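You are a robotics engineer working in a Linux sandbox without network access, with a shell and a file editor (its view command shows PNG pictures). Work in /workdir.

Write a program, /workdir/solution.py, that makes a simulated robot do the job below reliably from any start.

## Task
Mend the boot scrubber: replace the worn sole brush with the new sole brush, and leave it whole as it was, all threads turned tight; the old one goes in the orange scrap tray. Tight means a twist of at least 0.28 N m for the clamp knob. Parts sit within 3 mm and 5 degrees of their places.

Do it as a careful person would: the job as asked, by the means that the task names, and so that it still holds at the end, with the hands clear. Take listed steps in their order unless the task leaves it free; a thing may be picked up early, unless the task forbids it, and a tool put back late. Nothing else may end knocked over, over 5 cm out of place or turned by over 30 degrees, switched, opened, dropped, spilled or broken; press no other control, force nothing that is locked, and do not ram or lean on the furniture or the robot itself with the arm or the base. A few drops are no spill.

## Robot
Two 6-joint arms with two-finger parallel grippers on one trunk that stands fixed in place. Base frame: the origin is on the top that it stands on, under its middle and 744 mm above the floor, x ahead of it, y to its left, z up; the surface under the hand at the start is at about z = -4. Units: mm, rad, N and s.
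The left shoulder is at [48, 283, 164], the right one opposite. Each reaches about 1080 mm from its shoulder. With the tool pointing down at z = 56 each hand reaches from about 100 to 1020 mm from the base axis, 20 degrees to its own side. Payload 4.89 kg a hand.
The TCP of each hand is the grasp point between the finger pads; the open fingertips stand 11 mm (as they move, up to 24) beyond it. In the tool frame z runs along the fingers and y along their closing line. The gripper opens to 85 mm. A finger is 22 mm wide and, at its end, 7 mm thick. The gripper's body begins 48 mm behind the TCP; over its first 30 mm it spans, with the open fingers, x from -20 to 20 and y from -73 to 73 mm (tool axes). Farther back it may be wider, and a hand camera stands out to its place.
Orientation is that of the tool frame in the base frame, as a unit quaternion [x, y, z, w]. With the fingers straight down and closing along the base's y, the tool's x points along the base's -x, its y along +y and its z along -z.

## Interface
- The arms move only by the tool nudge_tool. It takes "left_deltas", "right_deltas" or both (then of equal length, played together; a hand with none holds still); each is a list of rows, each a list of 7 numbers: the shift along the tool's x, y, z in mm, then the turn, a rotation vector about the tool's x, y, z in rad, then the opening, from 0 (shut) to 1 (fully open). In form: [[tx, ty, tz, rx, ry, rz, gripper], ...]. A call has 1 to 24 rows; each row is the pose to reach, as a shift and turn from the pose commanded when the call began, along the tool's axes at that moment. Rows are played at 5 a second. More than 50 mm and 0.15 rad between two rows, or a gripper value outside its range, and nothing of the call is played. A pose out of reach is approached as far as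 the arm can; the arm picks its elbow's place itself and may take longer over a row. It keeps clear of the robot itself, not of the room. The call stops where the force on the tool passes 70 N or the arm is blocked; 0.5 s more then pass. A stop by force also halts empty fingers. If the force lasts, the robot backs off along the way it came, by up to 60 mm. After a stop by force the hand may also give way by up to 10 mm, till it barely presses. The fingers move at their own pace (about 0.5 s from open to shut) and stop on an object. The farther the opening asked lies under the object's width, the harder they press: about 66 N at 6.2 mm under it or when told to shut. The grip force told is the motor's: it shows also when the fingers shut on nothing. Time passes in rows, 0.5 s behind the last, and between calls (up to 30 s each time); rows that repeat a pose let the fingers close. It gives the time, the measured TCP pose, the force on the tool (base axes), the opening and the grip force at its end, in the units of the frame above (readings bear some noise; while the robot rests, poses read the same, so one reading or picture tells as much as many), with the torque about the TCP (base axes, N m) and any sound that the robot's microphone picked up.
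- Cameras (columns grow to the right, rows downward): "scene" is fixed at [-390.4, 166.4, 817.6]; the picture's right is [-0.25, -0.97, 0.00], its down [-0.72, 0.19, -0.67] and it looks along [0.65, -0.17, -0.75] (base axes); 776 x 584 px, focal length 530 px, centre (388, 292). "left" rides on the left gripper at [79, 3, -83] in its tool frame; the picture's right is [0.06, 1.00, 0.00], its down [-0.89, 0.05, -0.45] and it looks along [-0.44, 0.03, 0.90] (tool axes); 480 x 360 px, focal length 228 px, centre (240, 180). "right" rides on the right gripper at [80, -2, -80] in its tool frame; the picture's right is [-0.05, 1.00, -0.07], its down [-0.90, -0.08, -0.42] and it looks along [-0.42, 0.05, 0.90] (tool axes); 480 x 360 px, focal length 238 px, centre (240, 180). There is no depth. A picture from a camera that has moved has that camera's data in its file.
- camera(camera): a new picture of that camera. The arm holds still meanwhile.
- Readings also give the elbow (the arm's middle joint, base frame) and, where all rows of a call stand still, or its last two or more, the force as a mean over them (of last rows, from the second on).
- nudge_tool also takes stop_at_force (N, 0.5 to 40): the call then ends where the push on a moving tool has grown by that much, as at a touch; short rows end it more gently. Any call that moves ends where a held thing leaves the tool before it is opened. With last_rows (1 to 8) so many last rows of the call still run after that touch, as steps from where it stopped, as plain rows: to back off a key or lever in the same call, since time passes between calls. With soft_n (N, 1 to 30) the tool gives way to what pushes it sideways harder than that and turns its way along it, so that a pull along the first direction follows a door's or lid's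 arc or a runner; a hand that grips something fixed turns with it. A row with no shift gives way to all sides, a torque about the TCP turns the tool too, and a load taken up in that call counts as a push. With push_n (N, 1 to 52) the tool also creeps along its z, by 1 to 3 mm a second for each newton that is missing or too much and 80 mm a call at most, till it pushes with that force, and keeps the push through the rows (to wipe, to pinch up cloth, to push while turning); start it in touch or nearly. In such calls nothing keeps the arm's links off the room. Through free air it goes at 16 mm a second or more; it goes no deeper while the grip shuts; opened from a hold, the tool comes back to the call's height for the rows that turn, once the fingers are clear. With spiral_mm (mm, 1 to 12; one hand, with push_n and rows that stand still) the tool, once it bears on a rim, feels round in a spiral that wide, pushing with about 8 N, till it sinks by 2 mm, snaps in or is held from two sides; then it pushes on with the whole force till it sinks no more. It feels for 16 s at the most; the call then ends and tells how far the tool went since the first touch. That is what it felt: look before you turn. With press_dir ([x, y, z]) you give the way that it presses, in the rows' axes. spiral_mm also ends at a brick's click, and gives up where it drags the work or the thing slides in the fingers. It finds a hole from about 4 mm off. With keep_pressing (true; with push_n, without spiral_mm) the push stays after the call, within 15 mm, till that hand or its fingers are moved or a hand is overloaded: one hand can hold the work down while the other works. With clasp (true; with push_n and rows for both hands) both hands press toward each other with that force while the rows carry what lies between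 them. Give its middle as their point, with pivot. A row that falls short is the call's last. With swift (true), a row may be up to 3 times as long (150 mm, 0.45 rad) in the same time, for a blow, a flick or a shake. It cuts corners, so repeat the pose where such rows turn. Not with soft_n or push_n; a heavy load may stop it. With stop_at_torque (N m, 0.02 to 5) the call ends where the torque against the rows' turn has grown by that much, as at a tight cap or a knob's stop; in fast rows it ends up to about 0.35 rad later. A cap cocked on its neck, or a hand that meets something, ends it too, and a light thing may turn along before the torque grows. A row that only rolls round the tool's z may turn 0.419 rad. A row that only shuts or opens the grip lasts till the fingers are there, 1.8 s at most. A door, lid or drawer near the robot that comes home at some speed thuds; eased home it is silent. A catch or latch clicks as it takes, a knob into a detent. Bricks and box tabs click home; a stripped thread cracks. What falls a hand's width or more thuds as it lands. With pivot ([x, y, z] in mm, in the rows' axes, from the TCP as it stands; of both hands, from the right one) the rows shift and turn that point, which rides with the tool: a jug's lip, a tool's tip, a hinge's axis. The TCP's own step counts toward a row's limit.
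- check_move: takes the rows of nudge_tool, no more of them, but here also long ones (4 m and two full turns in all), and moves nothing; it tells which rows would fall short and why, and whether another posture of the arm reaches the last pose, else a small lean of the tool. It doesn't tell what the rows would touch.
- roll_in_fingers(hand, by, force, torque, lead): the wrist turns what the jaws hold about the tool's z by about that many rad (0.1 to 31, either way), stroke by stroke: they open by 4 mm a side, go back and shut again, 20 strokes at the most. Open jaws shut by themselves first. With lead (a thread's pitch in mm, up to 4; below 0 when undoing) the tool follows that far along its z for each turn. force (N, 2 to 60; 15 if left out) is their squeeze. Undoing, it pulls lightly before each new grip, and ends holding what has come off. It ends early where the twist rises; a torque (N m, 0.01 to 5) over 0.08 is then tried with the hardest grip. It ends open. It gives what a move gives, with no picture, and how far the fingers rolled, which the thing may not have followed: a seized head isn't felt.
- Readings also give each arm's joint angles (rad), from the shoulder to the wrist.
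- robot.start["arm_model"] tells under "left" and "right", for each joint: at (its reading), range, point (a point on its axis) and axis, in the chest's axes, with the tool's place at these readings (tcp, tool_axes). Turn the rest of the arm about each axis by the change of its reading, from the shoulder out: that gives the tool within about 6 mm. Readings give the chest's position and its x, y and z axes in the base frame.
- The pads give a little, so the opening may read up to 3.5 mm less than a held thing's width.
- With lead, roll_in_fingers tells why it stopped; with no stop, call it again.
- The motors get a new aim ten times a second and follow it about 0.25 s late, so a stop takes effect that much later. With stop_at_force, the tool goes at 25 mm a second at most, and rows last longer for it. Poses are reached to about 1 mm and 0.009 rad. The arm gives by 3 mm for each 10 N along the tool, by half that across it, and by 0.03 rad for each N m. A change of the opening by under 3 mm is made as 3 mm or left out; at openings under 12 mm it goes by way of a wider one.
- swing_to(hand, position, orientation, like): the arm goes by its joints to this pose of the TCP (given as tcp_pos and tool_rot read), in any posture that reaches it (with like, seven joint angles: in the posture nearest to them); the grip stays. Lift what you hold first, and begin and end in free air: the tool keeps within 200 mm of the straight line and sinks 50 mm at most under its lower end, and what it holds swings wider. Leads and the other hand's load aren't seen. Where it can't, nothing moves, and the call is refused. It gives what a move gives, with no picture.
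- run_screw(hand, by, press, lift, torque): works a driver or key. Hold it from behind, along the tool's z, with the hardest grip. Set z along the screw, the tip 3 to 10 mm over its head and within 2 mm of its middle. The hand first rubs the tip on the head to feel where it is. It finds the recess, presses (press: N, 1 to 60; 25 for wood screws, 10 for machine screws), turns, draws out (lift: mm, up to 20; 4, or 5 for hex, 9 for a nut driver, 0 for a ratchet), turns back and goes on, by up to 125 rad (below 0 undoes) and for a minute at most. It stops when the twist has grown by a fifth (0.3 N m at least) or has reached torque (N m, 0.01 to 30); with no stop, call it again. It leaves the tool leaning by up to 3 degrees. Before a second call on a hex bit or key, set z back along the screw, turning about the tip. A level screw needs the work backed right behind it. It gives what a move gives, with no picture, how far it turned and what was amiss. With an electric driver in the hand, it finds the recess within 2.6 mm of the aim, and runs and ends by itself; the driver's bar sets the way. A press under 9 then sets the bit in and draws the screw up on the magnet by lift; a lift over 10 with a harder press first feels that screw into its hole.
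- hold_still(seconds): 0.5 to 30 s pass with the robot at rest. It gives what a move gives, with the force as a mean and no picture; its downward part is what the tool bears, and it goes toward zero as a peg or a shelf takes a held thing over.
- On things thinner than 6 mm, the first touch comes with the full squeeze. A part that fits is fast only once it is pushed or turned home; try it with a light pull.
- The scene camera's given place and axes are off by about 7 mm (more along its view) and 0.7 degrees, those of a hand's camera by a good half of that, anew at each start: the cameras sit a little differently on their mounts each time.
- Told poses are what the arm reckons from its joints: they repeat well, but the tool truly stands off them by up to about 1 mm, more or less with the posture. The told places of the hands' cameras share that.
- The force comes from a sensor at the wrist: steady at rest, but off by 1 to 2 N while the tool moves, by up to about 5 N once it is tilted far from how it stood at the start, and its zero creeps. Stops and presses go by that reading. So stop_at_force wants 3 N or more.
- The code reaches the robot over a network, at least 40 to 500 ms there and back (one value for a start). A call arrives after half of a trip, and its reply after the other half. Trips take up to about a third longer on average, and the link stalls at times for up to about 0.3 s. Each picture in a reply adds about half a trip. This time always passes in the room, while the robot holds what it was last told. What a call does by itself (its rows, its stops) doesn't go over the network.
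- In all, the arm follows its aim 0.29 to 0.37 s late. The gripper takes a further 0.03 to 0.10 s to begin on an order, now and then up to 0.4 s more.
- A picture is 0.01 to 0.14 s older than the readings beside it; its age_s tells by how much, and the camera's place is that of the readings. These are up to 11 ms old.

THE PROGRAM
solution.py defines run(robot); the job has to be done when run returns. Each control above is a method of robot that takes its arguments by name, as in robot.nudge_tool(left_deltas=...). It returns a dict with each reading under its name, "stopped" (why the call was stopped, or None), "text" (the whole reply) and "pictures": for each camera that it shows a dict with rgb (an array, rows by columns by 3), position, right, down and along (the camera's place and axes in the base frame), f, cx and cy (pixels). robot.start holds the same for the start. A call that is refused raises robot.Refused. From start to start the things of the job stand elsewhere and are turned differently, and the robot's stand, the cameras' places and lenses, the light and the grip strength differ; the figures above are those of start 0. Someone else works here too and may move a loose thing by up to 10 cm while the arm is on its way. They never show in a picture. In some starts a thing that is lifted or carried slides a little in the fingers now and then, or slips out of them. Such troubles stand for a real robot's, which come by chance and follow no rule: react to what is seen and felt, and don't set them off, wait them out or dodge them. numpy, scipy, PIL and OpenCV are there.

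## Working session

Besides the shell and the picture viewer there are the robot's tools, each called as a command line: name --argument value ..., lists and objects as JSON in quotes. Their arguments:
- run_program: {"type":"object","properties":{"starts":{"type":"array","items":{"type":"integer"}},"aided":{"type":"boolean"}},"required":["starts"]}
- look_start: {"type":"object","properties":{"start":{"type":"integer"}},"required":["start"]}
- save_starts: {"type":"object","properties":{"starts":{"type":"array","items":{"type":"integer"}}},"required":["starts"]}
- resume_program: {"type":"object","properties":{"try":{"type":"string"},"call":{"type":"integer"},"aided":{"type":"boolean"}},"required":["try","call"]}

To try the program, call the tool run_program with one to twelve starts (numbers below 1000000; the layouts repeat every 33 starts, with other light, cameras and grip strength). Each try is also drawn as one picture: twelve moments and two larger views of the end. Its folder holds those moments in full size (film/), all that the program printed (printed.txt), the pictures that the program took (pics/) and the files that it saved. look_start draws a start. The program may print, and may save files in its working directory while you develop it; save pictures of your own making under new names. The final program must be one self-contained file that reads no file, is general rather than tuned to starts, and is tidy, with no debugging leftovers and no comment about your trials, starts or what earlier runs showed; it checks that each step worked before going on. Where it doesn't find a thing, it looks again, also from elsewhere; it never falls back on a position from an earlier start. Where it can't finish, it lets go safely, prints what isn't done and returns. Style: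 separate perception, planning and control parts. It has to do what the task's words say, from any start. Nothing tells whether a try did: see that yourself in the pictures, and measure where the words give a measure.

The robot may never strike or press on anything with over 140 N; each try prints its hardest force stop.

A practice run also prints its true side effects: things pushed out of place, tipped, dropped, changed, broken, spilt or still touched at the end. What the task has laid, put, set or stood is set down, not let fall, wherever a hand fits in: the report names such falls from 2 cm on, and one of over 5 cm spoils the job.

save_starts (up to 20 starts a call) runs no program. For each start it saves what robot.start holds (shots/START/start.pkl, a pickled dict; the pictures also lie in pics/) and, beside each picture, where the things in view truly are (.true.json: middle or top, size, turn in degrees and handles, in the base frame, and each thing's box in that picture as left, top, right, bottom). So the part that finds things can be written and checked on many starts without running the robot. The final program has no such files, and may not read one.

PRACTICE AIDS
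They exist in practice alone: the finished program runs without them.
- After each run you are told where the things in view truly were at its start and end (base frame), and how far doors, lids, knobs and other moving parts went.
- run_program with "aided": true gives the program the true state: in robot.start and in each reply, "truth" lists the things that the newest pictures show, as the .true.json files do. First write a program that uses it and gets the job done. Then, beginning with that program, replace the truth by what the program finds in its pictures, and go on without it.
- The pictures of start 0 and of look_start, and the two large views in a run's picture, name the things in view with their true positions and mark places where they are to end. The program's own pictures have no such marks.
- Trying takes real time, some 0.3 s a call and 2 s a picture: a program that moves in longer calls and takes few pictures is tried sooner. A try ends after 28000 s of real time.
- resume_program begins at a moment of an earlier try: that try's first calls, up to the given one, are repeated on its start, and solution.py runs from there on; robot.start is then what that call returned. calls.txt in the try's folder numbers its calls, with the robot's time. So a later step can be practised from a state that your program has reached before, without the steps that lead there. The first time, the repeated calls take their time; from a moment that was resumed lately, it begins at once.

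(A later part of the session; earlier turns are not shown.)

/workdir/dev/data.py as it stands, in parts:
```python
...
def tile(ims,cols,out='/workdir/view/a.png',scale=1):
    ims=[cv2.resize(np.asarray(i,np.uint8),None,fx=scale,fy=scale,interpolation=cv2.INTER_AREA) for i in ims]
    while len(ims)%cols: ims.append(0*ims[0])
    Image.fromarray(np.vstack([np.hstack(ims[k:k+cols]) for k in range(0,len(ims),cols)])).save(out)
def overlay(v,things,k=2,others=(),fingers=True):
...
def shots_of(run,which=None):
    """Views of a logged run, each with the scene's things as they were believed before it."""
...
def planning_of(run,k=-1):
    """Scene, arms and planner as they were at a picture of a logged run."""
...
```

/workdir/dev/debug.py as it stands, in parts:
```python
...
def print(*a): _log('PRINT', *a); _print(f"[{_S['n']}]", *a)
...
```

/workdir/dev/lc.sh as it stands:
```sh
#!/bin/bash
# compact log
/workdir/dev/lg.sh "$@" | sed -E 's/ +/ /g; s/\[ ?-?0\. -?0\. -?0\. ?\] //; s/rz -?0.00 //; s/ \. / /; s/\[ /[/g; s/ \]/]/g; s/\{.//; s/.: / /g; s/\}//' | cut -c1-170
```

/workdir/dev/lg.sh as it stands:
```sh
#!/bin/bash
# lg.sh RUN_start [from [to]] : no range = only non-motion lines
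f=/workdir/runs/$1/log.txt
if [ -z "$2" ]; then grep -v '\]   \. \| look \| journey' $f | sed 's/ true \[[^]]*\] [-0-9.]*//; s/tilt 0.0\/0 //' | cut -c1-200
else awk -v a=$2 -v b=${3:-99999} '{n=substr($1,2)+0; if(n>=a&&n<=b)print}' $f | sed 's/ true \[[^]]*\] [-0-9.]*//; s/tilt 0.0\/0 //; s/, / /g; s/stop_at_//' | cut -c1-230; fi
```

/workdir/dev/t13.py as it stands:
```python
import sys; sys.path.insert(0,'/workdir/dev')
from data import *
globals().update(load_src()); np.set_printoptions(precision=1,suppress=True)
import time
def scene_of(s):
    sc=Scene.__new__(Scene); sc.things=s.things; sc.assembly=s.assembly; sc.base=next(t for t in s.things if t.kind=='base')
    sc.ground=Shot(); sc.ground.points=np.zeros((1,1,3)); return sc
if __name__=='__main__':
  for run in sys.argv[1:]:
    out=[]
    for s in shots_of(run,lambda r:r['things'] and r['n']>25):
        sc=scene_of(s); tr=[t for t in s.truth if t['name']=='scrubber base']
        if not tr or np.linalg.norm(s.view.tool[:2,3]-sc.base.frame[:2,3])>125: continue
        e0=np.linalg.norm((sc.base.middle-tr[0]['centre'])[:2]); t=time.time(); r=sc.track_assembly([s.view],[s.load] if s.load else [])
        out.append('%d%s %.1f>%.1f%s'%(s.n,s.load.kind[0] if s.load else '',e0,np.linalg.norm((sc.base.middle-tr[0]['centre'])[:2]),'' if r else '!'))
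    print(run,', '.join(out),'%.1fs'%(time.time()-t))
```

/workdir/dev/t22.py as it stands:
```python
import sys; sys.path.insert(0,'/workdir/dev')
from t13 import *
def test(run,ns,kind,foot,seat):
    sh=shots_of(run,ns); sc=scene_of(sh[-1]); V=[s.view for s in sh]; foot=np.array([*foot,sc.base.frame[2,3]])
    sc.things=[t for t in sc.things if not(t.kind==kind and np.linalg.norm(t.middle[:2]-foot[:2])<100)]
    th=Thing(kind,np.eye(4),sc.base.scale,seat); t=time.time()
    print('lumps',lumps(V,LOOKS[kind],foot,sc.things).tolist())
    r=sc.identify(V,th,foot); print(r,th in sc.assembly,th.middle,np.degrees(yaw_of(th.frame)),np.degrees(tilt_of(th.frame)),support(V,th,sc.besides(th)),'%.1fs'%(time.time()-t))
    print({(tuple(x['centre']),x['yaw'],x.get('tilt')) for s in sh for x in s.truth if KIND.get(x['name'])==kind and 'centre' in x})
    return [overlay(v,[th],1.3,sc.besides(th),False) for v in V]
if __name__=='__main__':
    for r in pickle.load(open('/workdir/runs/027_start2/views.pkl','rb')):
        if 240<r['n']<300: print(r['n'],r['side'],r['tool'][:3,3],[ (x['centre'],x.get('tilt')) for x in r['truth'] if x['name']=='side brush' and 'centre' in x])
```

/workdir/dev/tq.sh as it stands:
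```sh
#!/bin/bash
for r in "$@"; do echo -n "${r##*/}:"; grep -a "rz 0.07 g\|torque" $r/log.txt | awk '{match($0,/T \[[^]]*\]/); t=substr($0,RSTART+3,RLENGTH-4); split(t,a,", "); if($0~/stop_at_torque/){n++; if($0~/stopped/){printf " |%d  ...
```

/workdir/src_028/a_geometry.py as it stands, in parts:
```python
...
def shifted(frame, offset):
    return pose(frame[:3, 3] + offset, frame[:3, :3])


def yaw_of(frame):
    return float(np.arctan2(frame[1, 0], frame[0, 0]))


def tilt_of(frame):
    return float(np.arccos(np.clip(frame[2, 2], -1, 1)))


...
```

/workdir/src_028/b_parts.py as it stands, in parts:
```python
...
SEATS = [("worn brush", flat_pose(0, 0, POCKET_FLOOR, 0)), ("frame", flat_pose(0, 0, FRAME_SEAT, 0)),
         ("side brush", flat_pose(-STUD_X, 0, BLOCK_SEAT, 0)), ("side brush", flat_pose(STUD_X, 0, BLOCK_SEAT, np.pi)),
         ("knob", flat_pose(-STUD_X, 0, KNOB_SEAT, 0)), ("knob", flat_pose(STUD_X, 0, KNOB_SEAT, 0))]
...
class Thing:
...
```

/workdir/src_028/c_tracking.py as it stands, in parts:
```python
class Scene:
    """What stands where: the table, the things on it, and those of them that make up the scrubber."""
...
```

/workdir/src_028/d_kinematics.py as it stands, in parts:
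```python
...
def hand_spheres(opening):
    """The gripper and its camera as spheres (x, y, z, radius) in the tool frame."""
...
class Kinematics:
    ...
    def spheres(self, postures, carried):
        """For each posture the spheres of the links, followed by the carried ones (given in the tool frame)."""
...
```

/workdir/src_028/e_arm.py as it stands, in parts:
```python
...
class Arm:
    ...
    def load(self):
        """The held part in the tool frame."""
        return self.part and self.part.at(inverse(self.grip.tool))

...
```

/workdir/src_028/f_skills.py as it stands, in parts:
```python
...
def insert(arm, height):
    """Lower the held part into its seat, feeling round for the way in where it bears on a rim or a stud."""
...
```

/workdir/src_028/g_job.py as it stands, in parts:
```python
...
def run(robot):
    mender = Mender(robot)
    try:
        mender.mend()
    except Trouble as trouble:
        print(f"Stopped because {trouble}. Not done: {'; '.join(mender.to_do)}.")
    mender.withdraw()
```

```bash
cd /workdir; dev/lc.sh 028_start14 244 283 | grep -v "journey\|look" | cut -c1-170; echo; dev/lc.sh 028_start12 243 252 | grep -v "journey\|look"; echo;  dev/lg.sh 028_start19 224 229 | grep -v "look"; echo; dev/lc.sh 028_start17 233 275 | grep -v "journey\|look" | grep -v "g 85"
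```

```text
[244 590s] r 1 [0.6 -0.1 -0.8] rz 0.01 g 53 -> [445.1 -22.0 108.7] F [0.2 -0.3 0.5] T [0.04 0.05 0.0] w 53.2 0.1 
[245 592s] r 5 [-0. 0. 20.9] g 53 force 7 -> [445.0 -22.6 88.4] F [-0.1 -0.2 0.4] T [0.02 0.01 0.01] w 53.2 0.1 
[246 592s] track True side brush err [-0. 1.1 0.9] yaw -0.5 sup 0.95 148
[247 595s] r 2 g 0 -> [444.9 -22.5 88.6] F [-0.12 -0.23 0.54] T [0.13 0.03 0.04] w 40.3 31.9 
[248 596s] r 5 [-0. 0. -125.] g 0 -> [444.9 -22.6 193.1] F [0.4 -0.5 -0.1] T [0.07 0.06 -0.01] w 0.0 25.9 stopped in row 5 (right hand the held thing
[248 596s] PRINT Trying agai the side brush slipped out of the fingers.
[249 598s] r 2 g 8 -> [444.9 -22.6 193.1] F [0.44 -0.48 -0.33] T [0.05 0.07 -0.02] w 8.1 0.1 
[250 601s] r 13 [-0.3 -0. -60.] g 8 force 30 -> [444.6 -22.9 252.7] F [0.1 -0.1 -0.6] T [0.01 0.02 -0.01] w 8.1 0.1 
[251 602s] l 1 [1.3 -1.5 -0.4] g 10 -> [353.9 360.2 399.7] F [0.4 -0.3 0.6] T [0.06 0.06 0.02] w 10.1 0.0 
[252 605s] r 11 [-16.5 -11.3 44.3] rz 1.06 g 85 -> [455.8 -6.2 209.3] F [-0.2 0.0 0.5] T [0.0 -0.01 0.01] w 85.1 0.1 
[254 608s] r 10 [18.1 30.1 3.7] rz -1.08 g 85 -> [425.8 11.8 209.1] F [0.6 -0.8 0.8] T [0.13 0.09 -0.03] w 85.1 0.0 
[256 613s] r 21 [48.3 -0.6 10.9] rz 2.23 g 85 -> [427.9 -37.4 207.7] F [-0.2 0.7 -0.1] T [-0.11 0.0 0.0] w 85.1 0.1 
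[257 616s] r 9 [-9.1 -15.6 -2.5] rz 0.95 g 85 -> [425.5 -56.0 209.4] F [-0.1 1.3 -0.7] T [-0.17 0.02 0.0] w 85.1 0.0 
[258 616s] identify True 3 side brush err [2.1 0.4 -0.6] yaw -0.4 tilt 178.4/0 sup 0.96 333 7.9s
[258 616s] PLAN side brush None 0.0s
[258 616s] PLAN side brush ('left' array([0. -0. 6.4]) 'cost 41' 'to' array([525. 145.9 76.4])) 0.8s
[258 616s] DETOUR side brush left 117 1.0s
[259 629s] r 20 [-262.2 -62.5 -248.1] rz -2.57 g 85 -> [354.4 -359.8 399.7] F [1.0 0.4 -0.4] T [-0.05 0.17 0.0] w 85.1 0.1 
[260 632s] l 12 [-386.5 -135.1 202.4] rz 0.63 g 85 -> [455.5 -36.6 197.8] F [0.0 -0.3 0.5] T [0.03 0.02 0.03] w 85.1 0.2 
[261 632s] track True side brush err [1.8 -1.3 -0.6] yaw -0.3 tilt 178.4/0 sup 0.97 130
[262 635s] l 4 [-2. -0.8 90.4] g 53 -> [457.1 -38.2 107.5] F [-0.1 -0.7 0.8] T [0.08 -0.01 0.04] w 53.2 0.1 
[263 636s] l 1 [0.1 0.3 0.1] rz 0.01 g 53 -> [457.1 -38.2 107.4] F [0.2 -0.4 0.5] T [0.05 0.05 0.05] w 53.2 0.1 
[264 637s] l 1 [0.1 0.3 0.] g 53 -> [458.3 -38.0 107.4] F [-0.1 -0.3 1.0] T [0.05 0.01 0.03] w 53.2 0.1 
[265 639s] l 7 [-0.1 -0. 34.8] g 53 force 7 -> [458.2 -37.9 83.9] F [-0.1 -0.4 2.5] T [0.03 0.06 0.05] w 53.2 0.5 stopped in row 7 (left hand the force on th
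[265 639s] PRINT Trying agai the fingers met something on their way to the side brush.
[266 640s] l 2 g 61 -> [458.2 -37.9 83.8] F [-0.02 -0.6 1.09] T [0.09 0.05 0.05] w 61.3 0.1 
[267 645s] l 21 [0.5 0. -105.] g 61 force 30 -> [456.0 -37.6 188.3] F [-0.3 -0.4 0.8] T [0.06 -0.02 0.02] w 61.6 0.0 
[268 647s] l 5 [0.1 0. -25.] g 61 force 30 -> [455.3 -37.7 213.5] F [0.3 -0.6 0.3] T [0.07 0.04 0.0] w 61.6 0.0 
[269 650s] l 12 [394. -114.9 -187.1] rz -0.63 g 61 -> [352.1 359.4 399.4] F [0.5 -0.6 0.0] T [0.1 0.08 0.02] w 61.3 0.2 
[270 653s] r 11 [-346.9 90.5 189.8] rz 0.48 g 85 -> [470.3 -20.8 209.2] F [-0.1 -0.2 0.5] T [0.03 -0.01 0.02] w 85.1 0.1 
[272 656s] r 11 [18.1 30.1 3.7] rz -1.08 g 85 -> [439.0 -3.7 208.9] F [0.6 -0.7 0.3] T [0.1 0.09 0.0] w 85.1 0.1 
[274 661s] r 21 [48.4 -0.4 11.1] rz 2.23 g 85 -> [441.5 -53.0 207.7] F [0.4 0.4 -0.5] T [-0.06 0.09 0.01] w 85.1 0.0 
[275 664s] r 9 [-9.2 -15.3 -2.7] rz 0.95 g 85 -> [439.3 -70.7 209.4] F [0.2 0.3 -0.8] T [-0.03 0.07 0.03] w 85.1 0.2 
[276 664s] identify True 3 side brush err [2.5 0.5 -0.5] yaw -0.4 tilt 178.0/0 sup 0.96 294 8.0s
[276 664s] PLAN side brush None 0.0s
[276 664s] PLAN side brush ('left' array([0. -0. 6.4]) 'cost 44' 'to' array([525. 145.9 76.4])) 0.8s
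[276 664s] DETOUR side brush left 117 1.1s
[277 678s] r 19 [-247.8 -77.1 -245.2] rz -2.57 g 85 -> [354.0 -359.9 399.9] F [0.2 -0.3 -0.3] T [0.04 0.05 0.02] w 85.1 0.2 
[278 681s] l 12 [-386.2 -135.6 202.2] rz 0.63 g 85 -> [454.8 -36.8 197.0] F [0.4 -0.2 0.4] T [0.01 0.08 0.03] w 85.1 0.1 
[279 681s] track True side brush err [1.8 -0.9 -0.5] yaw -0.2 tilt 178.0/0 sup 0.96 130
[280 683s] l 3 [-1.2 -0.5 89.2] g 53 -> [457.2 -37.4 107.6] F [0.4 0.1 1.1] T [-0.03 0.07 0.04] w 53.2 0.1 
[281 685s] l 8 [-0.2 -0. 35.] g 53 force 7 -> [457.9 -37.5 83.9] F [-0.3 -0.7 2.1] T [0.04 0.04 0.03] w 53.2 0.1 stopped in row 8 (left hand the force on th
[281 685s] PRINT Trying agai the fingers met something on their way to the side brush.
[282 686s] l 2 g 61 -> [457.9 -37.5 83.9] F [0.06 -0.37 0.99] T [0.03 0.02 0.02] w 61.3 0.1 
[283 691s] l 21 [0.9 -0. -101.1] g 61 force 30 -> [454.3 -36.4 184.6] F [0.5 -0.2 0.3] T [0.03 0.09 0.03] w 61.6 0.0 

[243 588s] l 1 [-0.1 1.2 26.5] g 51 -> [302.7 98.9 49.4] F [0.3 0.0 0.3] T [0.0 0.03 0.02] w 50.7 0.1 
[244 589s] l 1 [0.8 -1.1 0.] g 51 -> [300.6 98.6 49.3] F [0.4 -0.5 -0.2] T [0.08 0.04 0.03] w 50.7 0.0 
[245 590s] l 1 [-0.6 0.5 -0.1] rz 0.01 g 51 -> [302.0 98.5 49.2] F [0.2 -0.3 -0.3] T [0.05 0.04 0.01] w 50.7 0.0 
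[246 592s] l 5 [-0. -0. 23.5] g 51 force 7 -> [301.9 98.3 25.9] F [0.2 -0.3 0.2] T [0.05 0.03 0.03] w 50.7 0.0 
[247 592s] track False knob err [-24.6 -91.4 0.1] yaw 1.2 sup 0.00 56
[248 594s] l 2 g 0 -> [301.9 98.3 25.8] F [0.03 -0.29 0.22] T [0.06 0.0 0.03] w 0.0 36.4 
[249 596s] l 2 g 51 -> [301.9 98.3 25.8] F [0.01 -0.25 0.15] T [0.05 0.0 0.04] w 50.3 0.1 
[249 596s] PRINT Trying agai the fingers did not close on the part.
[250 597s] l 2 g 58 -> [301.9 98.3 25.8] F [0.02 -0.28 0.18] T [0.02 0.02 0.03] w 58.5 0.1 
[251 602s] l 21 [0.1 -0. -105.] g 58 force 30 -> [301.6 98.6 131.0] F [0.4 -0.1 -0.3] T [0.01 0.06 0.02] w 58.5 0.0 
[252 604s] l 5 [0. -0. -25.] g 58 force 30 -> [301.2 98.6 155.8] F [0.7 0.2 -0.3] T [-0.03 0.09 0.02] w 58.5 0.0 

[224 613s]   . l 9 [-199.2  214.4 -163.6] rz 1.08 g 45  -> [350.8 361.2 399.9] F [0.0 0.6 -0.4] T [-0.09 -0.01 -0.01] w 44.4 0.0 
[225 618s]   . r 17 [ 28.1 255.4 194.1] rz -2.16 g 85  -> [125.2 -243.4 205.3] F [0.0 -0.2 0.2] T [0.02 0.01 0.02] w 85.2 0.1 
[226 618s] track True side brush err [-2.7  0.1 -0.6] yaw 0.3 sup 0.94 89
[227 622s]   . r 4 [ -3.4  -1.7 104.3] rz 0.01 g 51  -> [123.5 -242.4 122.1] F [0.2 -0.2 0.4] T [0.03 0.06 0.01] w 51.3 0.1  right hand out of reach approached as far as the arm can: row 4 (row 4: the arm would meet the robot's bo
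[227 622s] PRINT Trying again: the right arm did not get where it was sent (out of reach).
[228 624s]   . r 2 [0. 0. 0.] rz 0.00 g 59  -> [123.5 -242.3 121.9] F [0.27 -0.17 0.21] T [0.01 0.06 0.01] w 59.1 0.1 
[229 629s]   . r 21 [  -0.6   -0.  -105. ] rz 0.00 g 59 {'force': 30} -> [122.9 -242.5 227.3] F [0.0 -0.1 -0.9] T [0.01 0.01 0.02] w 59.1 0.1 

[233 567s] r 5 [0. 0. -125.] g 0 -> [126.4 -166.6 207.0] F [-0.4 0.4 -0.2] T [-0.08 -0.05 -0.02] w 0.0 34.2 stopped in row 5 (right hand the held thing hear thud
[233 567s] PRINT Trying agai the side brush slipped out of the fingers.
[234 568s] r 2 g 8 -> [126.4 -166.6 207.1] F [-0.47 0.59 -0.15] T [-0.11 -0.06 -0.01] w 7.9 0.0 
[235 571s] r 10 [0.2 0. -50.] g 8 force 30 -> [126.3 -166.9 257.0] F [-0.6 0.3 -0.1] T [-0.06 -0.06 -0.02] w 7.9 0.1 
[236 572s] l 1 [0.5 0.3 0.3] g 43 -> [354.1 359.9 400.3] F [-0.1 -0.5 -0.1] T [0.08 -0.01 0.0] w 42.9 0.1 
[243 586s] identify True 3 side brush err [-0.3 -0. -33.6] yaw -23.7 tilt 88.6/90 sup 0.94 215 3.8s
[243 586s] PLAN side brush None 0.0s
[243 586s] PLAN side brush None 0.0s
[243 586s] PLAN side brush ('right' array([-18.1 2.4 37.8]) 'cost 309' 'to' array([124.8 -141.9 6.1])) 0.5s
[243 586s] DETOUR side brush left 29 0.9s
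[247 606s] track True side brush err [0.2 -0.3 -33.6] yaw -23.6 tilt 88.6/90 sup 0.92 90
[252 612s] track True side brush err [-1.7 -0.6 -33.6] yaw -23.3 tilt 88.6/90 sup 0.64 142
[253 616s] r 2 g 0 -> [121.5 -217.9 32.6] F [-1.21 0.55 1.33] T [-0.04 -0.14 0.01] w 76.6 42.6 
[254 620s] r 20 [-26. 2.3 -93.] g 0 force 30.5 -> [122.4 -217.6 127.4] F [1.7 1.7 -7.1] T [0.15 -0.41 0.06] w 76.6 42.7 
[255 622s] r 1 [-7.7 0.7 -27.4] g 0 -> [124.2 -216.3 154.7] F [9.9 7.3 -13.3] T [0.36 -0.8 0.11] w 75.9 42.6 
[256 625s] r 10 [8.3 -72.2 -20.4] rz 0.36 g 0 -> [127.7 -144.1 173.1] F [-1.0 3.7 -2.9] T [-0.3 0.0 0.24] w 75.9 42.2 
[257 625s] held side brush err [2.3 -28.6 -15.8] yaw 160.1 tilt 29.0/29 SLID [5.6 -0.4 -0.7] side brush err [7.9 -29.1 -16.5] yaw 179.8 tilt 29.4/29 sup 0.71 66
[258 626s] r 3 [15.4 -69.8 36.4] rz 0.02 g 0 -> [132.0 -144.6 93.0] F [-1.8 3.7 -2.8] T [-0.26 -0.02 0.48] w 75.9 41.9 
[259 628s] r 1 [0.5 -0. -0.4] g 0 -> [132.2 -144.6 93.2] F [-1.9 3.6 -2.5] T [-0.24 -0.04 0.48] w 75.9 41.6 
[260 630s] r 8 [9.2 -32.5 15.1] g 0 force 10.5 -> [132.7 -144.6 56.5] F [-2.4 3.6 -2.4] T [-0.23 -0.08 0.53] w 75.9 42.0 
[261 632s] r 10 [4.5 -15.8 7.4] g 0 force 8.5 -> [132.8 -144.0 46.9] F [-2.0 2.6 0.6] T [-0.33 0.04 0.51] w 75.9 42.2 stopped in row 8 (right hand the force on t
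[262 634s] r 2 g 83 -> [132.9 -143.6 47.2] F [-2.32 2.85 2.34] T [-0.28 -0.08 0.53] w 82.5 0.0 
[263 636s] r 5 [0. -0. -125.] g 83 -> [199.6 -51.9 98.4] F [-2.2 3.3 -1.2] T [-0.34 0.02 0.48] w 82.8 0.1 
[263 636s] PRINT Trying agai the side brush has not stayed as it was put.
[267 646s] l 1 [0.1 -0. -0.1] g 43 -> [354.1 360.3 399.9] F [0.1 0.4 -0.6] T [-0.05 0.01 -0.01] w 42.9 0.0 
[275 667s] identify True 3 side brush err [0.1 0.8 0.4] yaw -0.2 tilt 37.6/40 sup 0.91 229 3.5s
[275 667s] PLAN side brush ('right' array([0. 0. 85.3]) 'cost 0' 'to' array([333.3 -106.9 25.])) 0.3s
```

View /workdir/runs/028_start17/film.png

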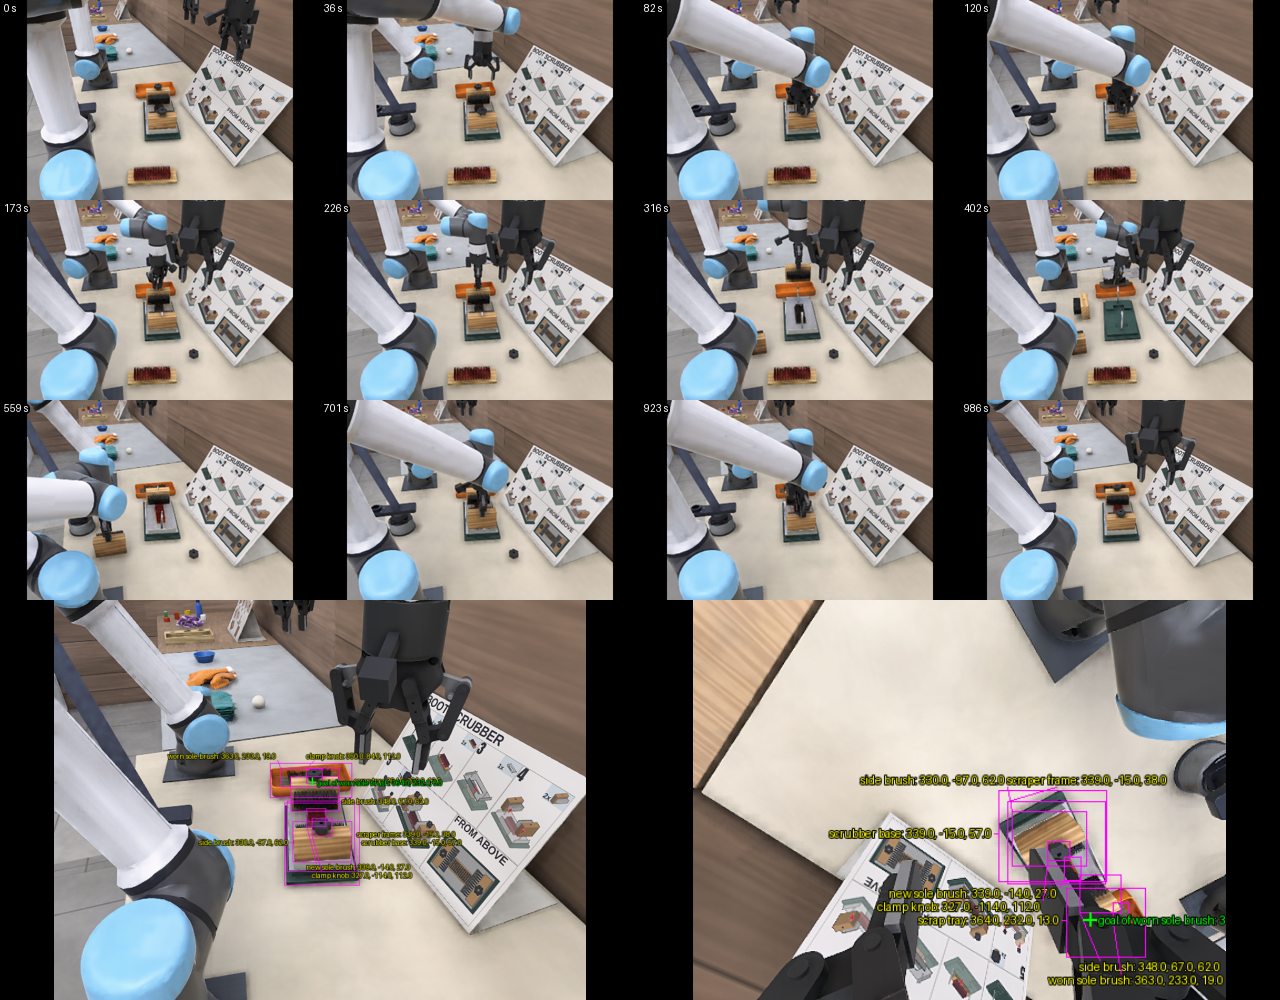

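```bash
cd /workdir && grep -H spiral runs/028_*/log.txt | sed -E 's/runs.028_//; s/.log.txt//; s/ +/ /g; s/\[ ?-?0\. -?0\. -?0\. ?\] rz -?0.00 g 0//; s/T \[[^]]*\]//' | cut -c1-220; dev/tq.sh runs/028_* | cut -c1-150
```

```text
start10:[226 530s] . r 2  {'push_n': 12.5, 'spiral_mm': 6} -> [320.7, -53.0, 104.8] F [-1.91, -1.45, 5.79]  w 35.9 58.4 stopped in row 2 (right hand): it sank and be the right tool went since the first touch: [1.7, 0.8, 
start11:[186 430s] . r 2  {'push_n': 9.5, 'spiral_mm': 6} -> [278.5, -71.9, 41.7] F [1.06, -0.75, 5.55]  w 56.3 89.8 stopped in row 2 (right hand): it sank and be the right tool went since the first touch: [-0.7, -1.3, -
start11:[188 435s] . r 2  {'push_n': 9.5, 'spiral_mm': 6} -> [279.3, -73.3, 34.0] F [0.54, -0.05, 5.89]  w 56.3 90.2 stopped in row 2 (right hand): it sank and be the right tool went since the first touch: [0.7, -1.1, -7
start11:[265 576s] . l 2  {'push_n': 7.5, 'spiral_mm': 6} -> [261.8, 46.2, 152.0] F [1.24, 0.45, 5.27]  w 42.0 88.7 stopped in row 2 (left hand): it sank and bea the left tool went since the first touch: [1.3, 0.6, -10.2
start12:[178 452s] . r 2  {'push_n': 9.5, 'spiral_mm': 6} -> [219.5, -111.2, 40.6] F [-0.12, -1.33, 5.15]  w 50.7 45.0 stopped in row 2 (right hand): it sank and be the right tool went since the first touch: [-0.9, 0.5, 
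start12:[276 667s] . l 2  {'push_n': 7.5, 'spiral_mm': 6} -> [192.5, -6.4, 139.2] F [0.06, -0.23, 5.66]  w 37.7 44.5 the left tool went since the first touch: [-0.7, 0.8, -0.3]
start12:[323 800s] . r 2  {'push_n': 7.5, 'spiral_mm': 6} -> [240.7, -206.3, 140.1] F [-1.7, -1.68, 4.7]  w 37.7 45.9 stopped in row 2 (right hand): it sank and be the right tool went since the first touch: [-0.8, -0.6, 
start13:[180 443s] . l 2  {'push_n': 9.5, 'spiral_mm': 6} -> [288.2, -123.7, 40.1] F [0.31, -0.15, 6.71]  w 50.9 37.8 stopped in row 2 (left hand): it sank and bea the left tool went since the first touch: [0.0, 1.6, -7.
start14:[213 530s] . r 2  {'push_n': 9.5, 'spiral_mm': 6} -> [259.0, -175.1, 33.3] F [-0.41, -0.09, 4.43]  w 55.2 31.2 stopped in row 2 (right hand): it sank and be the right tool went since the first touch: [-0.1, -2.5,
start15:[211 474s] . l 2  {'push_n': 12.5, 'spiral_mm': 6} -> [243.6, 115.3, 115.8] F [0.55, 0.54, 4.82]  w 37.7 40.7 stopped in row 2 (left hand): it sank and bea the left tool went since the first touch: [0.4, 0.3, -20
start16:[175 412s] . r 2  {'push_n': 9.5, 'spiral_mm': 6} -> [209.9, -112.7, 28.5] F [-0.93, 0.16, 4.3]  w 49.5 77.7 stopped in row 2 (right hand): it sank and be the right tool went since the first touch: [-0.9, 0.0, -1
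start16:[254 562s] . l 2  {'push_n': 7.5, 'spiral_mm': 6} -> [204.5, -7.0, 131.3] F [1.43, 0.76, 3.43]  w 36.7 77.0 stopped in row 2 (left hand): it sank and bea the left tool went since the first touch: [0.3, 0.0, -8.5]
start17:[198 501s] . l 2  {'push_n': 10.5, 'spiral_mm': 6} -> [279.6, -0.9, 53.5] F [-0.09, -0.05, 3.86]  w 2.6 38.0 the left tool went since the first touch: [-1.1, 2.6, -0.4]
start17:[290 706s] . r 2  {'push_n': 12.5, 'spiral_mm': 6} -> [334.4, -108.2, 111.0] F [1.0, -0.2, 4.58]  w 36.3 42.3 stopped in row 2 (right hand): it sank and be the right tool went since the first touch: [1.4, 0.0, -1
start17:[308 740s] . l 2  {'push_n': 7.5, 'spiral_mm': 6} -> [355.1, 90.5, 138.9] F [-1.28, 2.71, 5.46]  w 37.3 42.8 stopped in row 2 (left hand): it sank and bea the left tool went since the first touch: [-0.2, 0.9, -7.
start17:[350 876s] . r 2  {'push_n': 7.5, 'spiral_mm': 6} -> [329.8, -113.7, 136.7] F [0.38, 0.98, 5.74]  w 37.0 42.3 the right tool went since the first touch: [-4.2, -8.9, -0.7]
start5:[252 567s] . r 2  {'push_n': 7.5, 'spiral_mm': 6} -> [276.9, -38.1, 140.1] F [-0.6, 1.25, 6.54]  w 39.2 38.9 stopped in row 2 (right hand): it sank and be the right tool went since the first touch: [0.0, -0.1, 0.0
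028_start10: |8 S-0.33: 0.34 0.26 0.47 0.55 0.59 0.71 |8 S-0.28: 0.16 0.42 0.34 0.26 0.47 0.58 0.65
028_start11: |7 S-0.27: -0.16 -0.24 0.62 0.67 |7 S-0.02: -0.24 0.06 -0.01 -0.35 -0.38 0.64 -0.33 0.76
028_start12: |8 S-0.24: 0.34 0.37 0.34 0.65 0.4 0.53 0.62 1.06 |8 S-0.24: -0.07 0.31 0.49 0.18 0.46 -0.35 0.68 0.26 0.43 0.82 0.81
028_start13: |8 S-0.21: 0.08 0.06 0.28 0.29 0.48 0.51 0.47 0.72 0.53 0.88 |8 S-0.36: 0.38 0.35 0.63 0.68
028_start14:
028_start15: |6 S-0.41: 0.48 0.56 0.71 |6 S-0.06: 0.16 0.12 0.03 0.19 0.3 0.46 0.65 0.42 0.87
028_start16: 0.03 0.01 |7 S-0.24: 0.19 0.08 0.24 0.55 0.62 0.43 0.87 |7 S-0.2: 0.34 0.01 0.59 0.5 0.46 0.2 0.99 -0.15 1.24
028_start17: |8 S-0.24: 0.26 -0.23 0.34 -0.04 0.52 0.31 0.67 0.77 |8 S-0.24: 0.14 0.33 0.36 0.2 0.39 0.44 0.56 0.56
028_start18: |7 S-0.34: 0.29 0.44 0.34 0.55 0.61 0.75 |7 S-0.36: 0.14 0.32 0.37 0.76 0.76
028_start19: |6 S-0.17: -0.12 -0.14 0.07 -0.24 0.47 -0.13 0.12 0.57 0.43 0.61 |6 S-0.25: 0.24 0.35 0.14 0.63 -0.01 0.74
028_start2: |8 S-0.35: 0.31 0.47 0.38 0.56 0.73 |8 S-0.22: 0.13 0.34 0.27 0.42 0.11 0.6 0.8
028_start5: |8 S-0.07: 0.19 0.28 0.3 0.27 0.46 0.31 0.15 0.48 0.51 0.6 0.67 |8 S-0.26: 0.23 0.24 0.34 0.45 0.5 0.57 0.81
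```

```bash
cd /workdir && cat > dev/forces.py <<'EOF'
"""Calls that end with a large force, per run."""
import re,sys,numpy as np
lim=float(sys.argv[1])
for r in sys.argv[2:]:
    out=[]
    for l in open(r+'/log.txt'):
        m=re.search(r'^\[(\d+) .*\. ([lr]) .* F \[([^\]]*)\]',l)
        if m:
            f=np.array(eval(m[3])); 
            if np.linalg.norm(f)>lim: out.append('%s%s:%s'%(m[1],m[2],','.join('%.0f'%x for x in f)))
    print(r[5:],' '.join(out))
EOF
python3 dev/forces.py 13 runs/028_*; cat > /tmp/x.py <<'EOF'
import sys; sys.path.insert(0,'/workdir/dev')
from t22 import *
import sol
recs=pickle.load(open('/workdir/runs/028_start14/views.pkl','rb')); last=None
for r in recs:
    c=[(x['centre'],x['yaw']) for x in r['truth'] if 'leaflet' in x['name'] and 'centre' in x]
    if c and c!=last: print(r['n'],c); last=c
recs=pickle.load(open('/workdir/runs/028_start17/views.pkl','rb')); k=[r['n'] for r in recs].index(252)
sc,arms,pl=planning_of('028_start17',k); R=arms[1]; load=Thing(*recs[k+1]['load']); T=shifted(R.aim,122*Z)
balls=R.spheres([T],76,load)[0][0]; bare=38+len(hand_spheres(76))
for name,sl in (('hand',slice(38,bare)),('load',slice(bare,None)),('wrist',slice(31,38))):
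    d=np.linalg.norm(balls[sl,None,:3]-balls[None,:18,:3],axis=-1)-balls[sl,None,3]-balls[None,:18,3]; i,j=np.unravel_index(d.argmin(),d.shape); print(name,d.min(),balls[sl][i],j,balls[j])
_ad=Scene.adopt
def ad(s,t,fits):
    for m,g in sorted(fits,key=lambda f:-f[0])[:5]: print('  %.1f'%m,g.middle,'%.0f %.0f'%(np.degrees(yaw_of(g.frame)),np.degrees(tilt_of(g.frame))))
    return _ad(s,t,fits)
Scene.adopt=ad
ims=test('028_start14',[253,255,258],'side brush',(445,-30),SEATS[2][1])
s=shots_of('028_start17',[257])[0]; ims.append(overlay(s.view,[s.load],1.3,fingers=False))
tile(ims,2)
EOF
python3 /tmp/x.py
```

```text
028_start10 
028_start11 284l:5,-12,-5 285l:7,-14,-9 308r:10,3,-12 325r:14,1,-7 328r:10,3,-12
028_start12 
028_start13 
028_start14 
028_start15 
028_start16 273l:-9,13,14 276l:-9,10,6 314r:-21,-10,24 316r:-20,-12,11 319r:-15,-5,2 320r:-16,-3,-1 321r:-9,-9,1 322r:-14,-3,-1
028_start17 255r:10,7,-13 328l:-15,3,10 329l:4,-5,-14 369r:-10,-11,11
028_start18 
028_start19 
028_start2 
028_start5 
3 [([585.0, -181.0, 129.0], -96.0)]
151 [([587.0, -181.0, 129.0], -97.0)]
hand 57.43362713519382 [ 122.1 -262.7  155.7    6.7] 4 [  12.7 -328.9  164.    64. ]
load 16.675376374329588 [  67.2 -262.1  156.1    1. ] 5 [ -11.5 -282.3  164.    64. ]
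wrist 129.6461016733133 [ 163.2 -208.6  305.6   43. ] 5 [ -11.5 -282.3  164.    64. ]
lumps [[469.0, -6.0, 3.739291130788007], [469.0, -78.0, 3.739291130788007]]
  141.6 [441.1 -35.6  36.4] 178 178
  141.6 [441.1 -35.6  36.4] 178 178
  91.7 [441.  -35.7  36.5] 178 1
  91.7 [441.  -35.7  36.5] 178 1
  91.6 [440.  -35.6  37.9] 178 0
True False [441.1 -35.6  36.4] 177.60662801025143 178.3565373031864 (np.float64(0.9605622173571342), np.float64(333.4)) 7.5s
{((299.0, -599.0, 37.0), 90.0, 0), ((439.0, -36.0, 37.0), 178.0, 0)}
```

View /workdir/view/a.png

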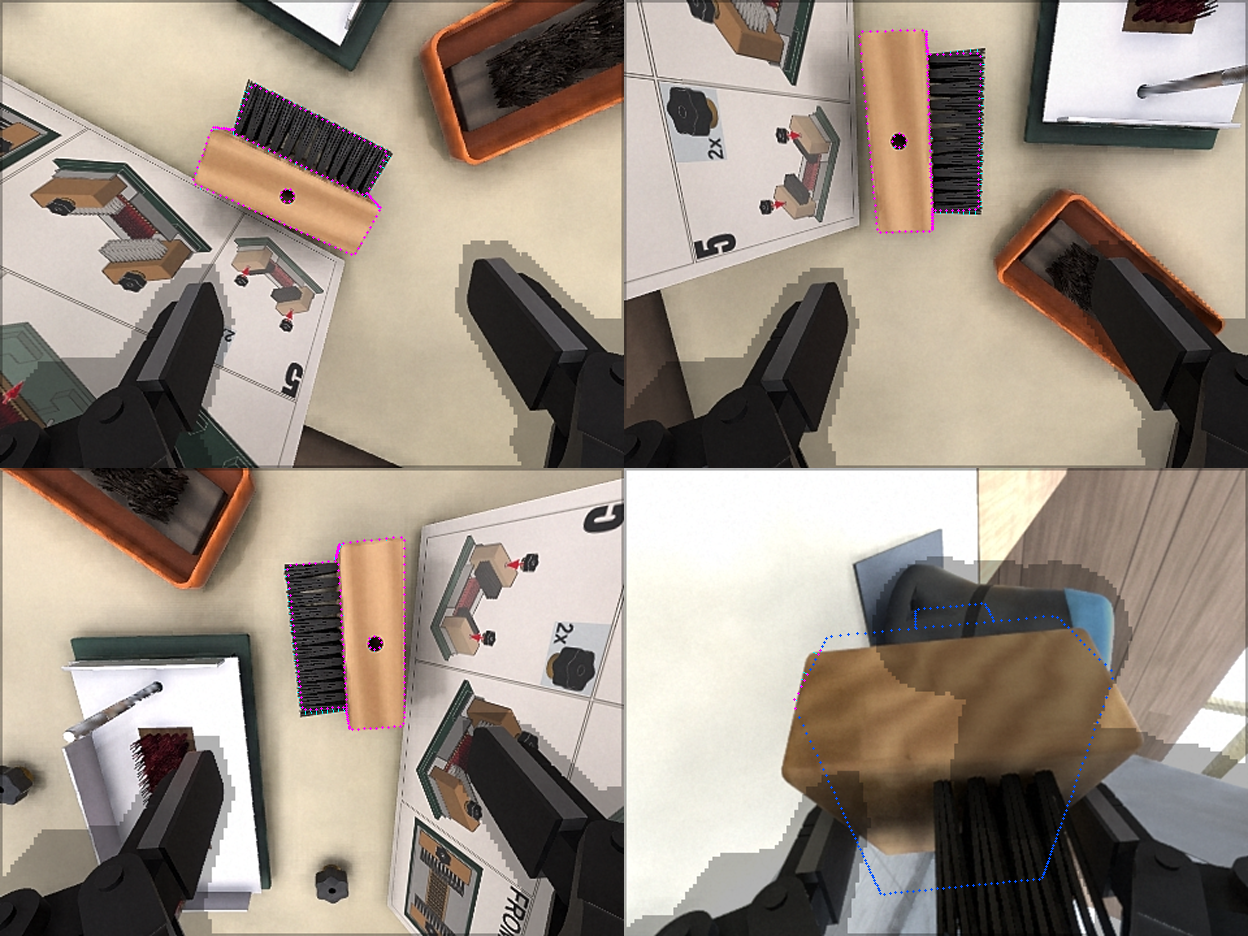

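```bash
cd /workdir && dev/lc.sh 028_start14 127 152 | grep -v "look" | cut -c1-150; grep -H identify runs/028_*/log.txt | sed 's/ true \[[^]]*\] [-0-9.]*//; s/runs.028_//; s/.log.txt//' | cut -c1-150
```

```text
[127 334s] l 21 [-0. 0. -100.7] g 0 force 28.5 -> [186.3 -162.2 93.9] F [0.3 0.2 0.6] T [-0.04 0.06 0.01] w 0.0 23.3 stopped in row 8 (left hand the h
[127 334s] PRINT Trying agai the frame slipped out of the fingers.
[128 335s] l 2 g 8 -> [186.3 -162.2 94.0] F [0.15 0.43 0.29] T [-0.06 0.05 0.01] w 8.1 0.0 
[129 340s] l 21 [0.2 0. -105.] g 8 force 30 -> [186.2 -161.8 198.8] F [-0.1 0.3 0.1] T [-0.05 -0.01 0.01] w 8.1 0.1 
[130 342s] l 5 [0. -0. -25.] g 8 force 30 -> [186.4 -162.0 223.5] F [0.1 0.5 0.1] T [-0.08 0.03 0.03] w 8.1 0.1 
[130 342s] journey right [287.5 -154.3 208.9] [[1] [2 87 2] [2 57 2]] 0.1s
[131 346s] l 16 [538.9 106.7 -175.2] rz -0.70 g 8 -> [353.4 360.1 400.2] F [-0.3 0.2 0.5] T [0.0 -0.02 0.01] w 8.1 0.1 
[132 348s] r 7 [-134.3 169.2 188.9] rz 0.48 g 85 -> [287.0 -153.8 209.3] F [-0.3 0.2 -0.1] T [-0.02 -0.02 0.02] w 84.8 0.0 
[133 348s] journey right [256.9 -136.8 208.9] [[1] [1] [2 23 2]] 0.0s
[134 351s] r 11 [18.1 30.1 3.7] rz -1.08 g 85 -> [257.2 -136.4 209.3] F [-0.2 -0.7 0.3] T [0.1 -0.04 0.0] w 84.8 0.0 
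[135 351s] journey right [256.9 -204.3 208.9] [[1] [1] [2 71 2]] 0.0s
[136 356s] r 21 [62.8 2.5 11.6] rz 2.84 g 85 -> [256.2 -200.3 210.9] F [-0.4 0.8 0.0] T [-0.11 -0.03 0.0] w 84.8 0.0 
[137 358s] r 3 [-3.8 -0.4 0.5] rz 0.32 g 85 -> [256.7 -203.8 209.5] F [-0.2 0.6 0.0] T [-0.09 0.02 0.01] w 84.8 0.1 
[138 358s] identify True 3 seated frame err [0.7 0.3 2.3] yaw 0.4 tilt 0.4/0 sup 0.99 620 27.0s
[138 358s] PLAN frame ('left' array([0. -72.1 33.3]) 'cost 0' 'to' array([500. 250. -4.2])) 0.7s
[138 358s] journey left [188. -162.5 194.2] [[1] [2 65 2] [2 87 2]] 0.1s
[139 391s] r 21 [-110. 101.4 -214.3] rz -2.53 g 85 -> [354.0 -357.7 397.1] F [-0.2 0.3 0.2] T [-0.05 -0.02 0.01] w 84.8 0.0 
[140 392s] r 1 [2. -1.9 -2.9] rz -0.04 g 85 -> [353.5 -360.3 399.9] F [-0.3 0.1 0.1] T [-0.01 -0.03 0.01] w 84.8 0.1 
[141 396s] l 16 [-344.1 -427.5 205.8] rz 0.70 g 85 -> [188.0 -163.0 193.9] F [0.2 -0.1 0.4] T [0.01 0.04 0.03] w 85.1 0.0 
[142 396s] assembly None base err [-0.7 -0.1 0.8] yaw 0.3 len 305.1 sup 0.95 73
[142 396s] track True frame err [0.1 0.2 2.3] yaw 0.4 tilt 0.4/0 sup 1.00 228
[143 399s] l 4 [-0.2 -0.7 100.1] rz 0.01 g 16 -> [187.0 -162.3 93.6] F [-0.1 -0.7 0.8] T [0.11 -0.01 0.04] w 16.0 0.1 
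[144 400s] l 1 [-0.3 -0.2 -0.2] g 16 -> [187.2 -162.4 93.7] F [0.4 -0.2 0.7] T [0.02 0.06 0.03] w 16.0 0.1 
[145 402s] l 7 [-0.1 0. 34.6] g 16 force 7 -> [186.6 -162.6 59.4] F [0.2 0.1 1.2] T [-0.01 0.04 0.03] w 16.0 0.1 
[146 403s] l 2 g 0 -> [186.4 -162.6 59.4] F [-0.32 0.17 1.24] T [-0.4 0.02 -0.04] w 3.1 27.5 
[147 408s] l 21 [0.2 -0.6 -100.7] g 0 force 28.5 -> [186.3 -162.2 158.2] F [0.0 -2.8 -7.9] T [0.55 0.16 0.04] w 3.1 28.4 
[148 409s] l 2 [0. -0.1 -9.6] g 0 force 28.5 -> [186.7 -163.3 166.9] F [1.2 -4.7 -10.2] T [0.73 0.15 0.02] w 3.1 28.0 
[149 410s] l 1 [0.1 -0.1 -24.7] g 0 -> [187.7 -165.5 191.4] F [2.8 -6.6 -8.4] T [0.2 -0.1 0.13] w 3.1 27.9 
[149 410s] journey left [464. 187.6 164.1] [[1] [1] [4 55 6]] 0.6s
[150 415s] l 15 [379.7 235.4 29.5] rz -1.16 g 0 -> [463.7 188.0 164.0] F [-0.1 -0.2 -2.9] T [-0.2 0.1 0.06] w 3.1 28.2 
[151 415s] held frame err [-1.4 0.4 4.2] yaw 0.1 tilt 0.4/14 SLID [-1.4 -0. 2.1] frame err [-0.1 -0.4 2.1] yaw -0.3 tilt 13.9/14 sup 0.66 146
[152 417s] l 3 [5.1 0.1 89.5] g 0 -> [459.2 190.2 75.2] F [0.3 0.0 -2.0] T [-0.19 0.25 0.04] w 3.1 28.5 
start12:[260 620s] identify True 3  knob err [-0.2 -0.5  0.1] yaw -0.1 tilt 0.0/0 sup 0.94 100 4.8s
start13:[202 493s] identify True 3  frame err [-0.1 -0.5  2.9] yaw 0.5 tilt 0.4/0 sup 0.98 835 13.1s
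start14:[138 358s] identify True 3 seated frame err [0.7 0.3 2.3] yaw 0.4 tilt 0.4/0 sup 0.99 620 27.0s
start14:[199 498s] identify True 3  new brush err [-0.2 -0.2 -0.3] yaw -0.3 tilt 0.0/0 sup 0.99 285 3.3s
start14:[258 616s] identify True 3  side brush err [ 2.1  0.4 -0.6] yaw -0.4 tilt 178.4/0 sup 0.96 333 7.9s
start14:[276 664s] identify True 3  side brush err [ 2.5  0.5 -0.5] yaw -0.4 tilt 178.0/0 sup 0.96 294 8.0s
start14:[292 710s] identify True 3  side brush err [ 2.2  0.2 -0.5] yaw -0.4 tilt 178.4/0 sup 0.96 292 8.0s
start14:[308 757s] identify True 3  side brush err [ 3.3  0.  -0.5] yaw -0.4 tilt 176.7/0 sup 0.95 319 8.0s
start14:[326 805s] identify True 3  side brush err [ 2.1  0.3 -0.5] yaw -0.4 tilt 178.6/0 sup 0.96 293 7.5s
start14:[342 851s] identify True 3  side brush err [ 2.3  0.4 -0.2] yaw -0.5 tilt 178.0/0 sup 0.96 293 7.6s
start14:[359 898s] identify True 3  side brush err [ 3.   0.1 -0.8] yaw -0.4 tilt 177.2/0 sup 0.96 316 7.3s
start14:[375 943s] identify True 3  side brush err [ 3.   0.2 -0.8] yaw -0.4 tilt 177.2/0 sup 0.96 318 7.4s
start17:[243 586s] identify True 3  side brush err [ -0.3  -0.  -33.6] yaw -23.7 tilt 88.6/90 sup 0.94 215 3.8s
start17:[275 667s] identify True 3  side brush err [0.1 0.8 0.4] yaw -0.2 tilt 37.6/40 sup 0.91 229 3.5s
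start19:[239 659s] identify True 3  side brush err [-1.2 -1.  -1.8] yaw 0.2 tilt 2.4/0 sup 0.96 232 11.5s
```

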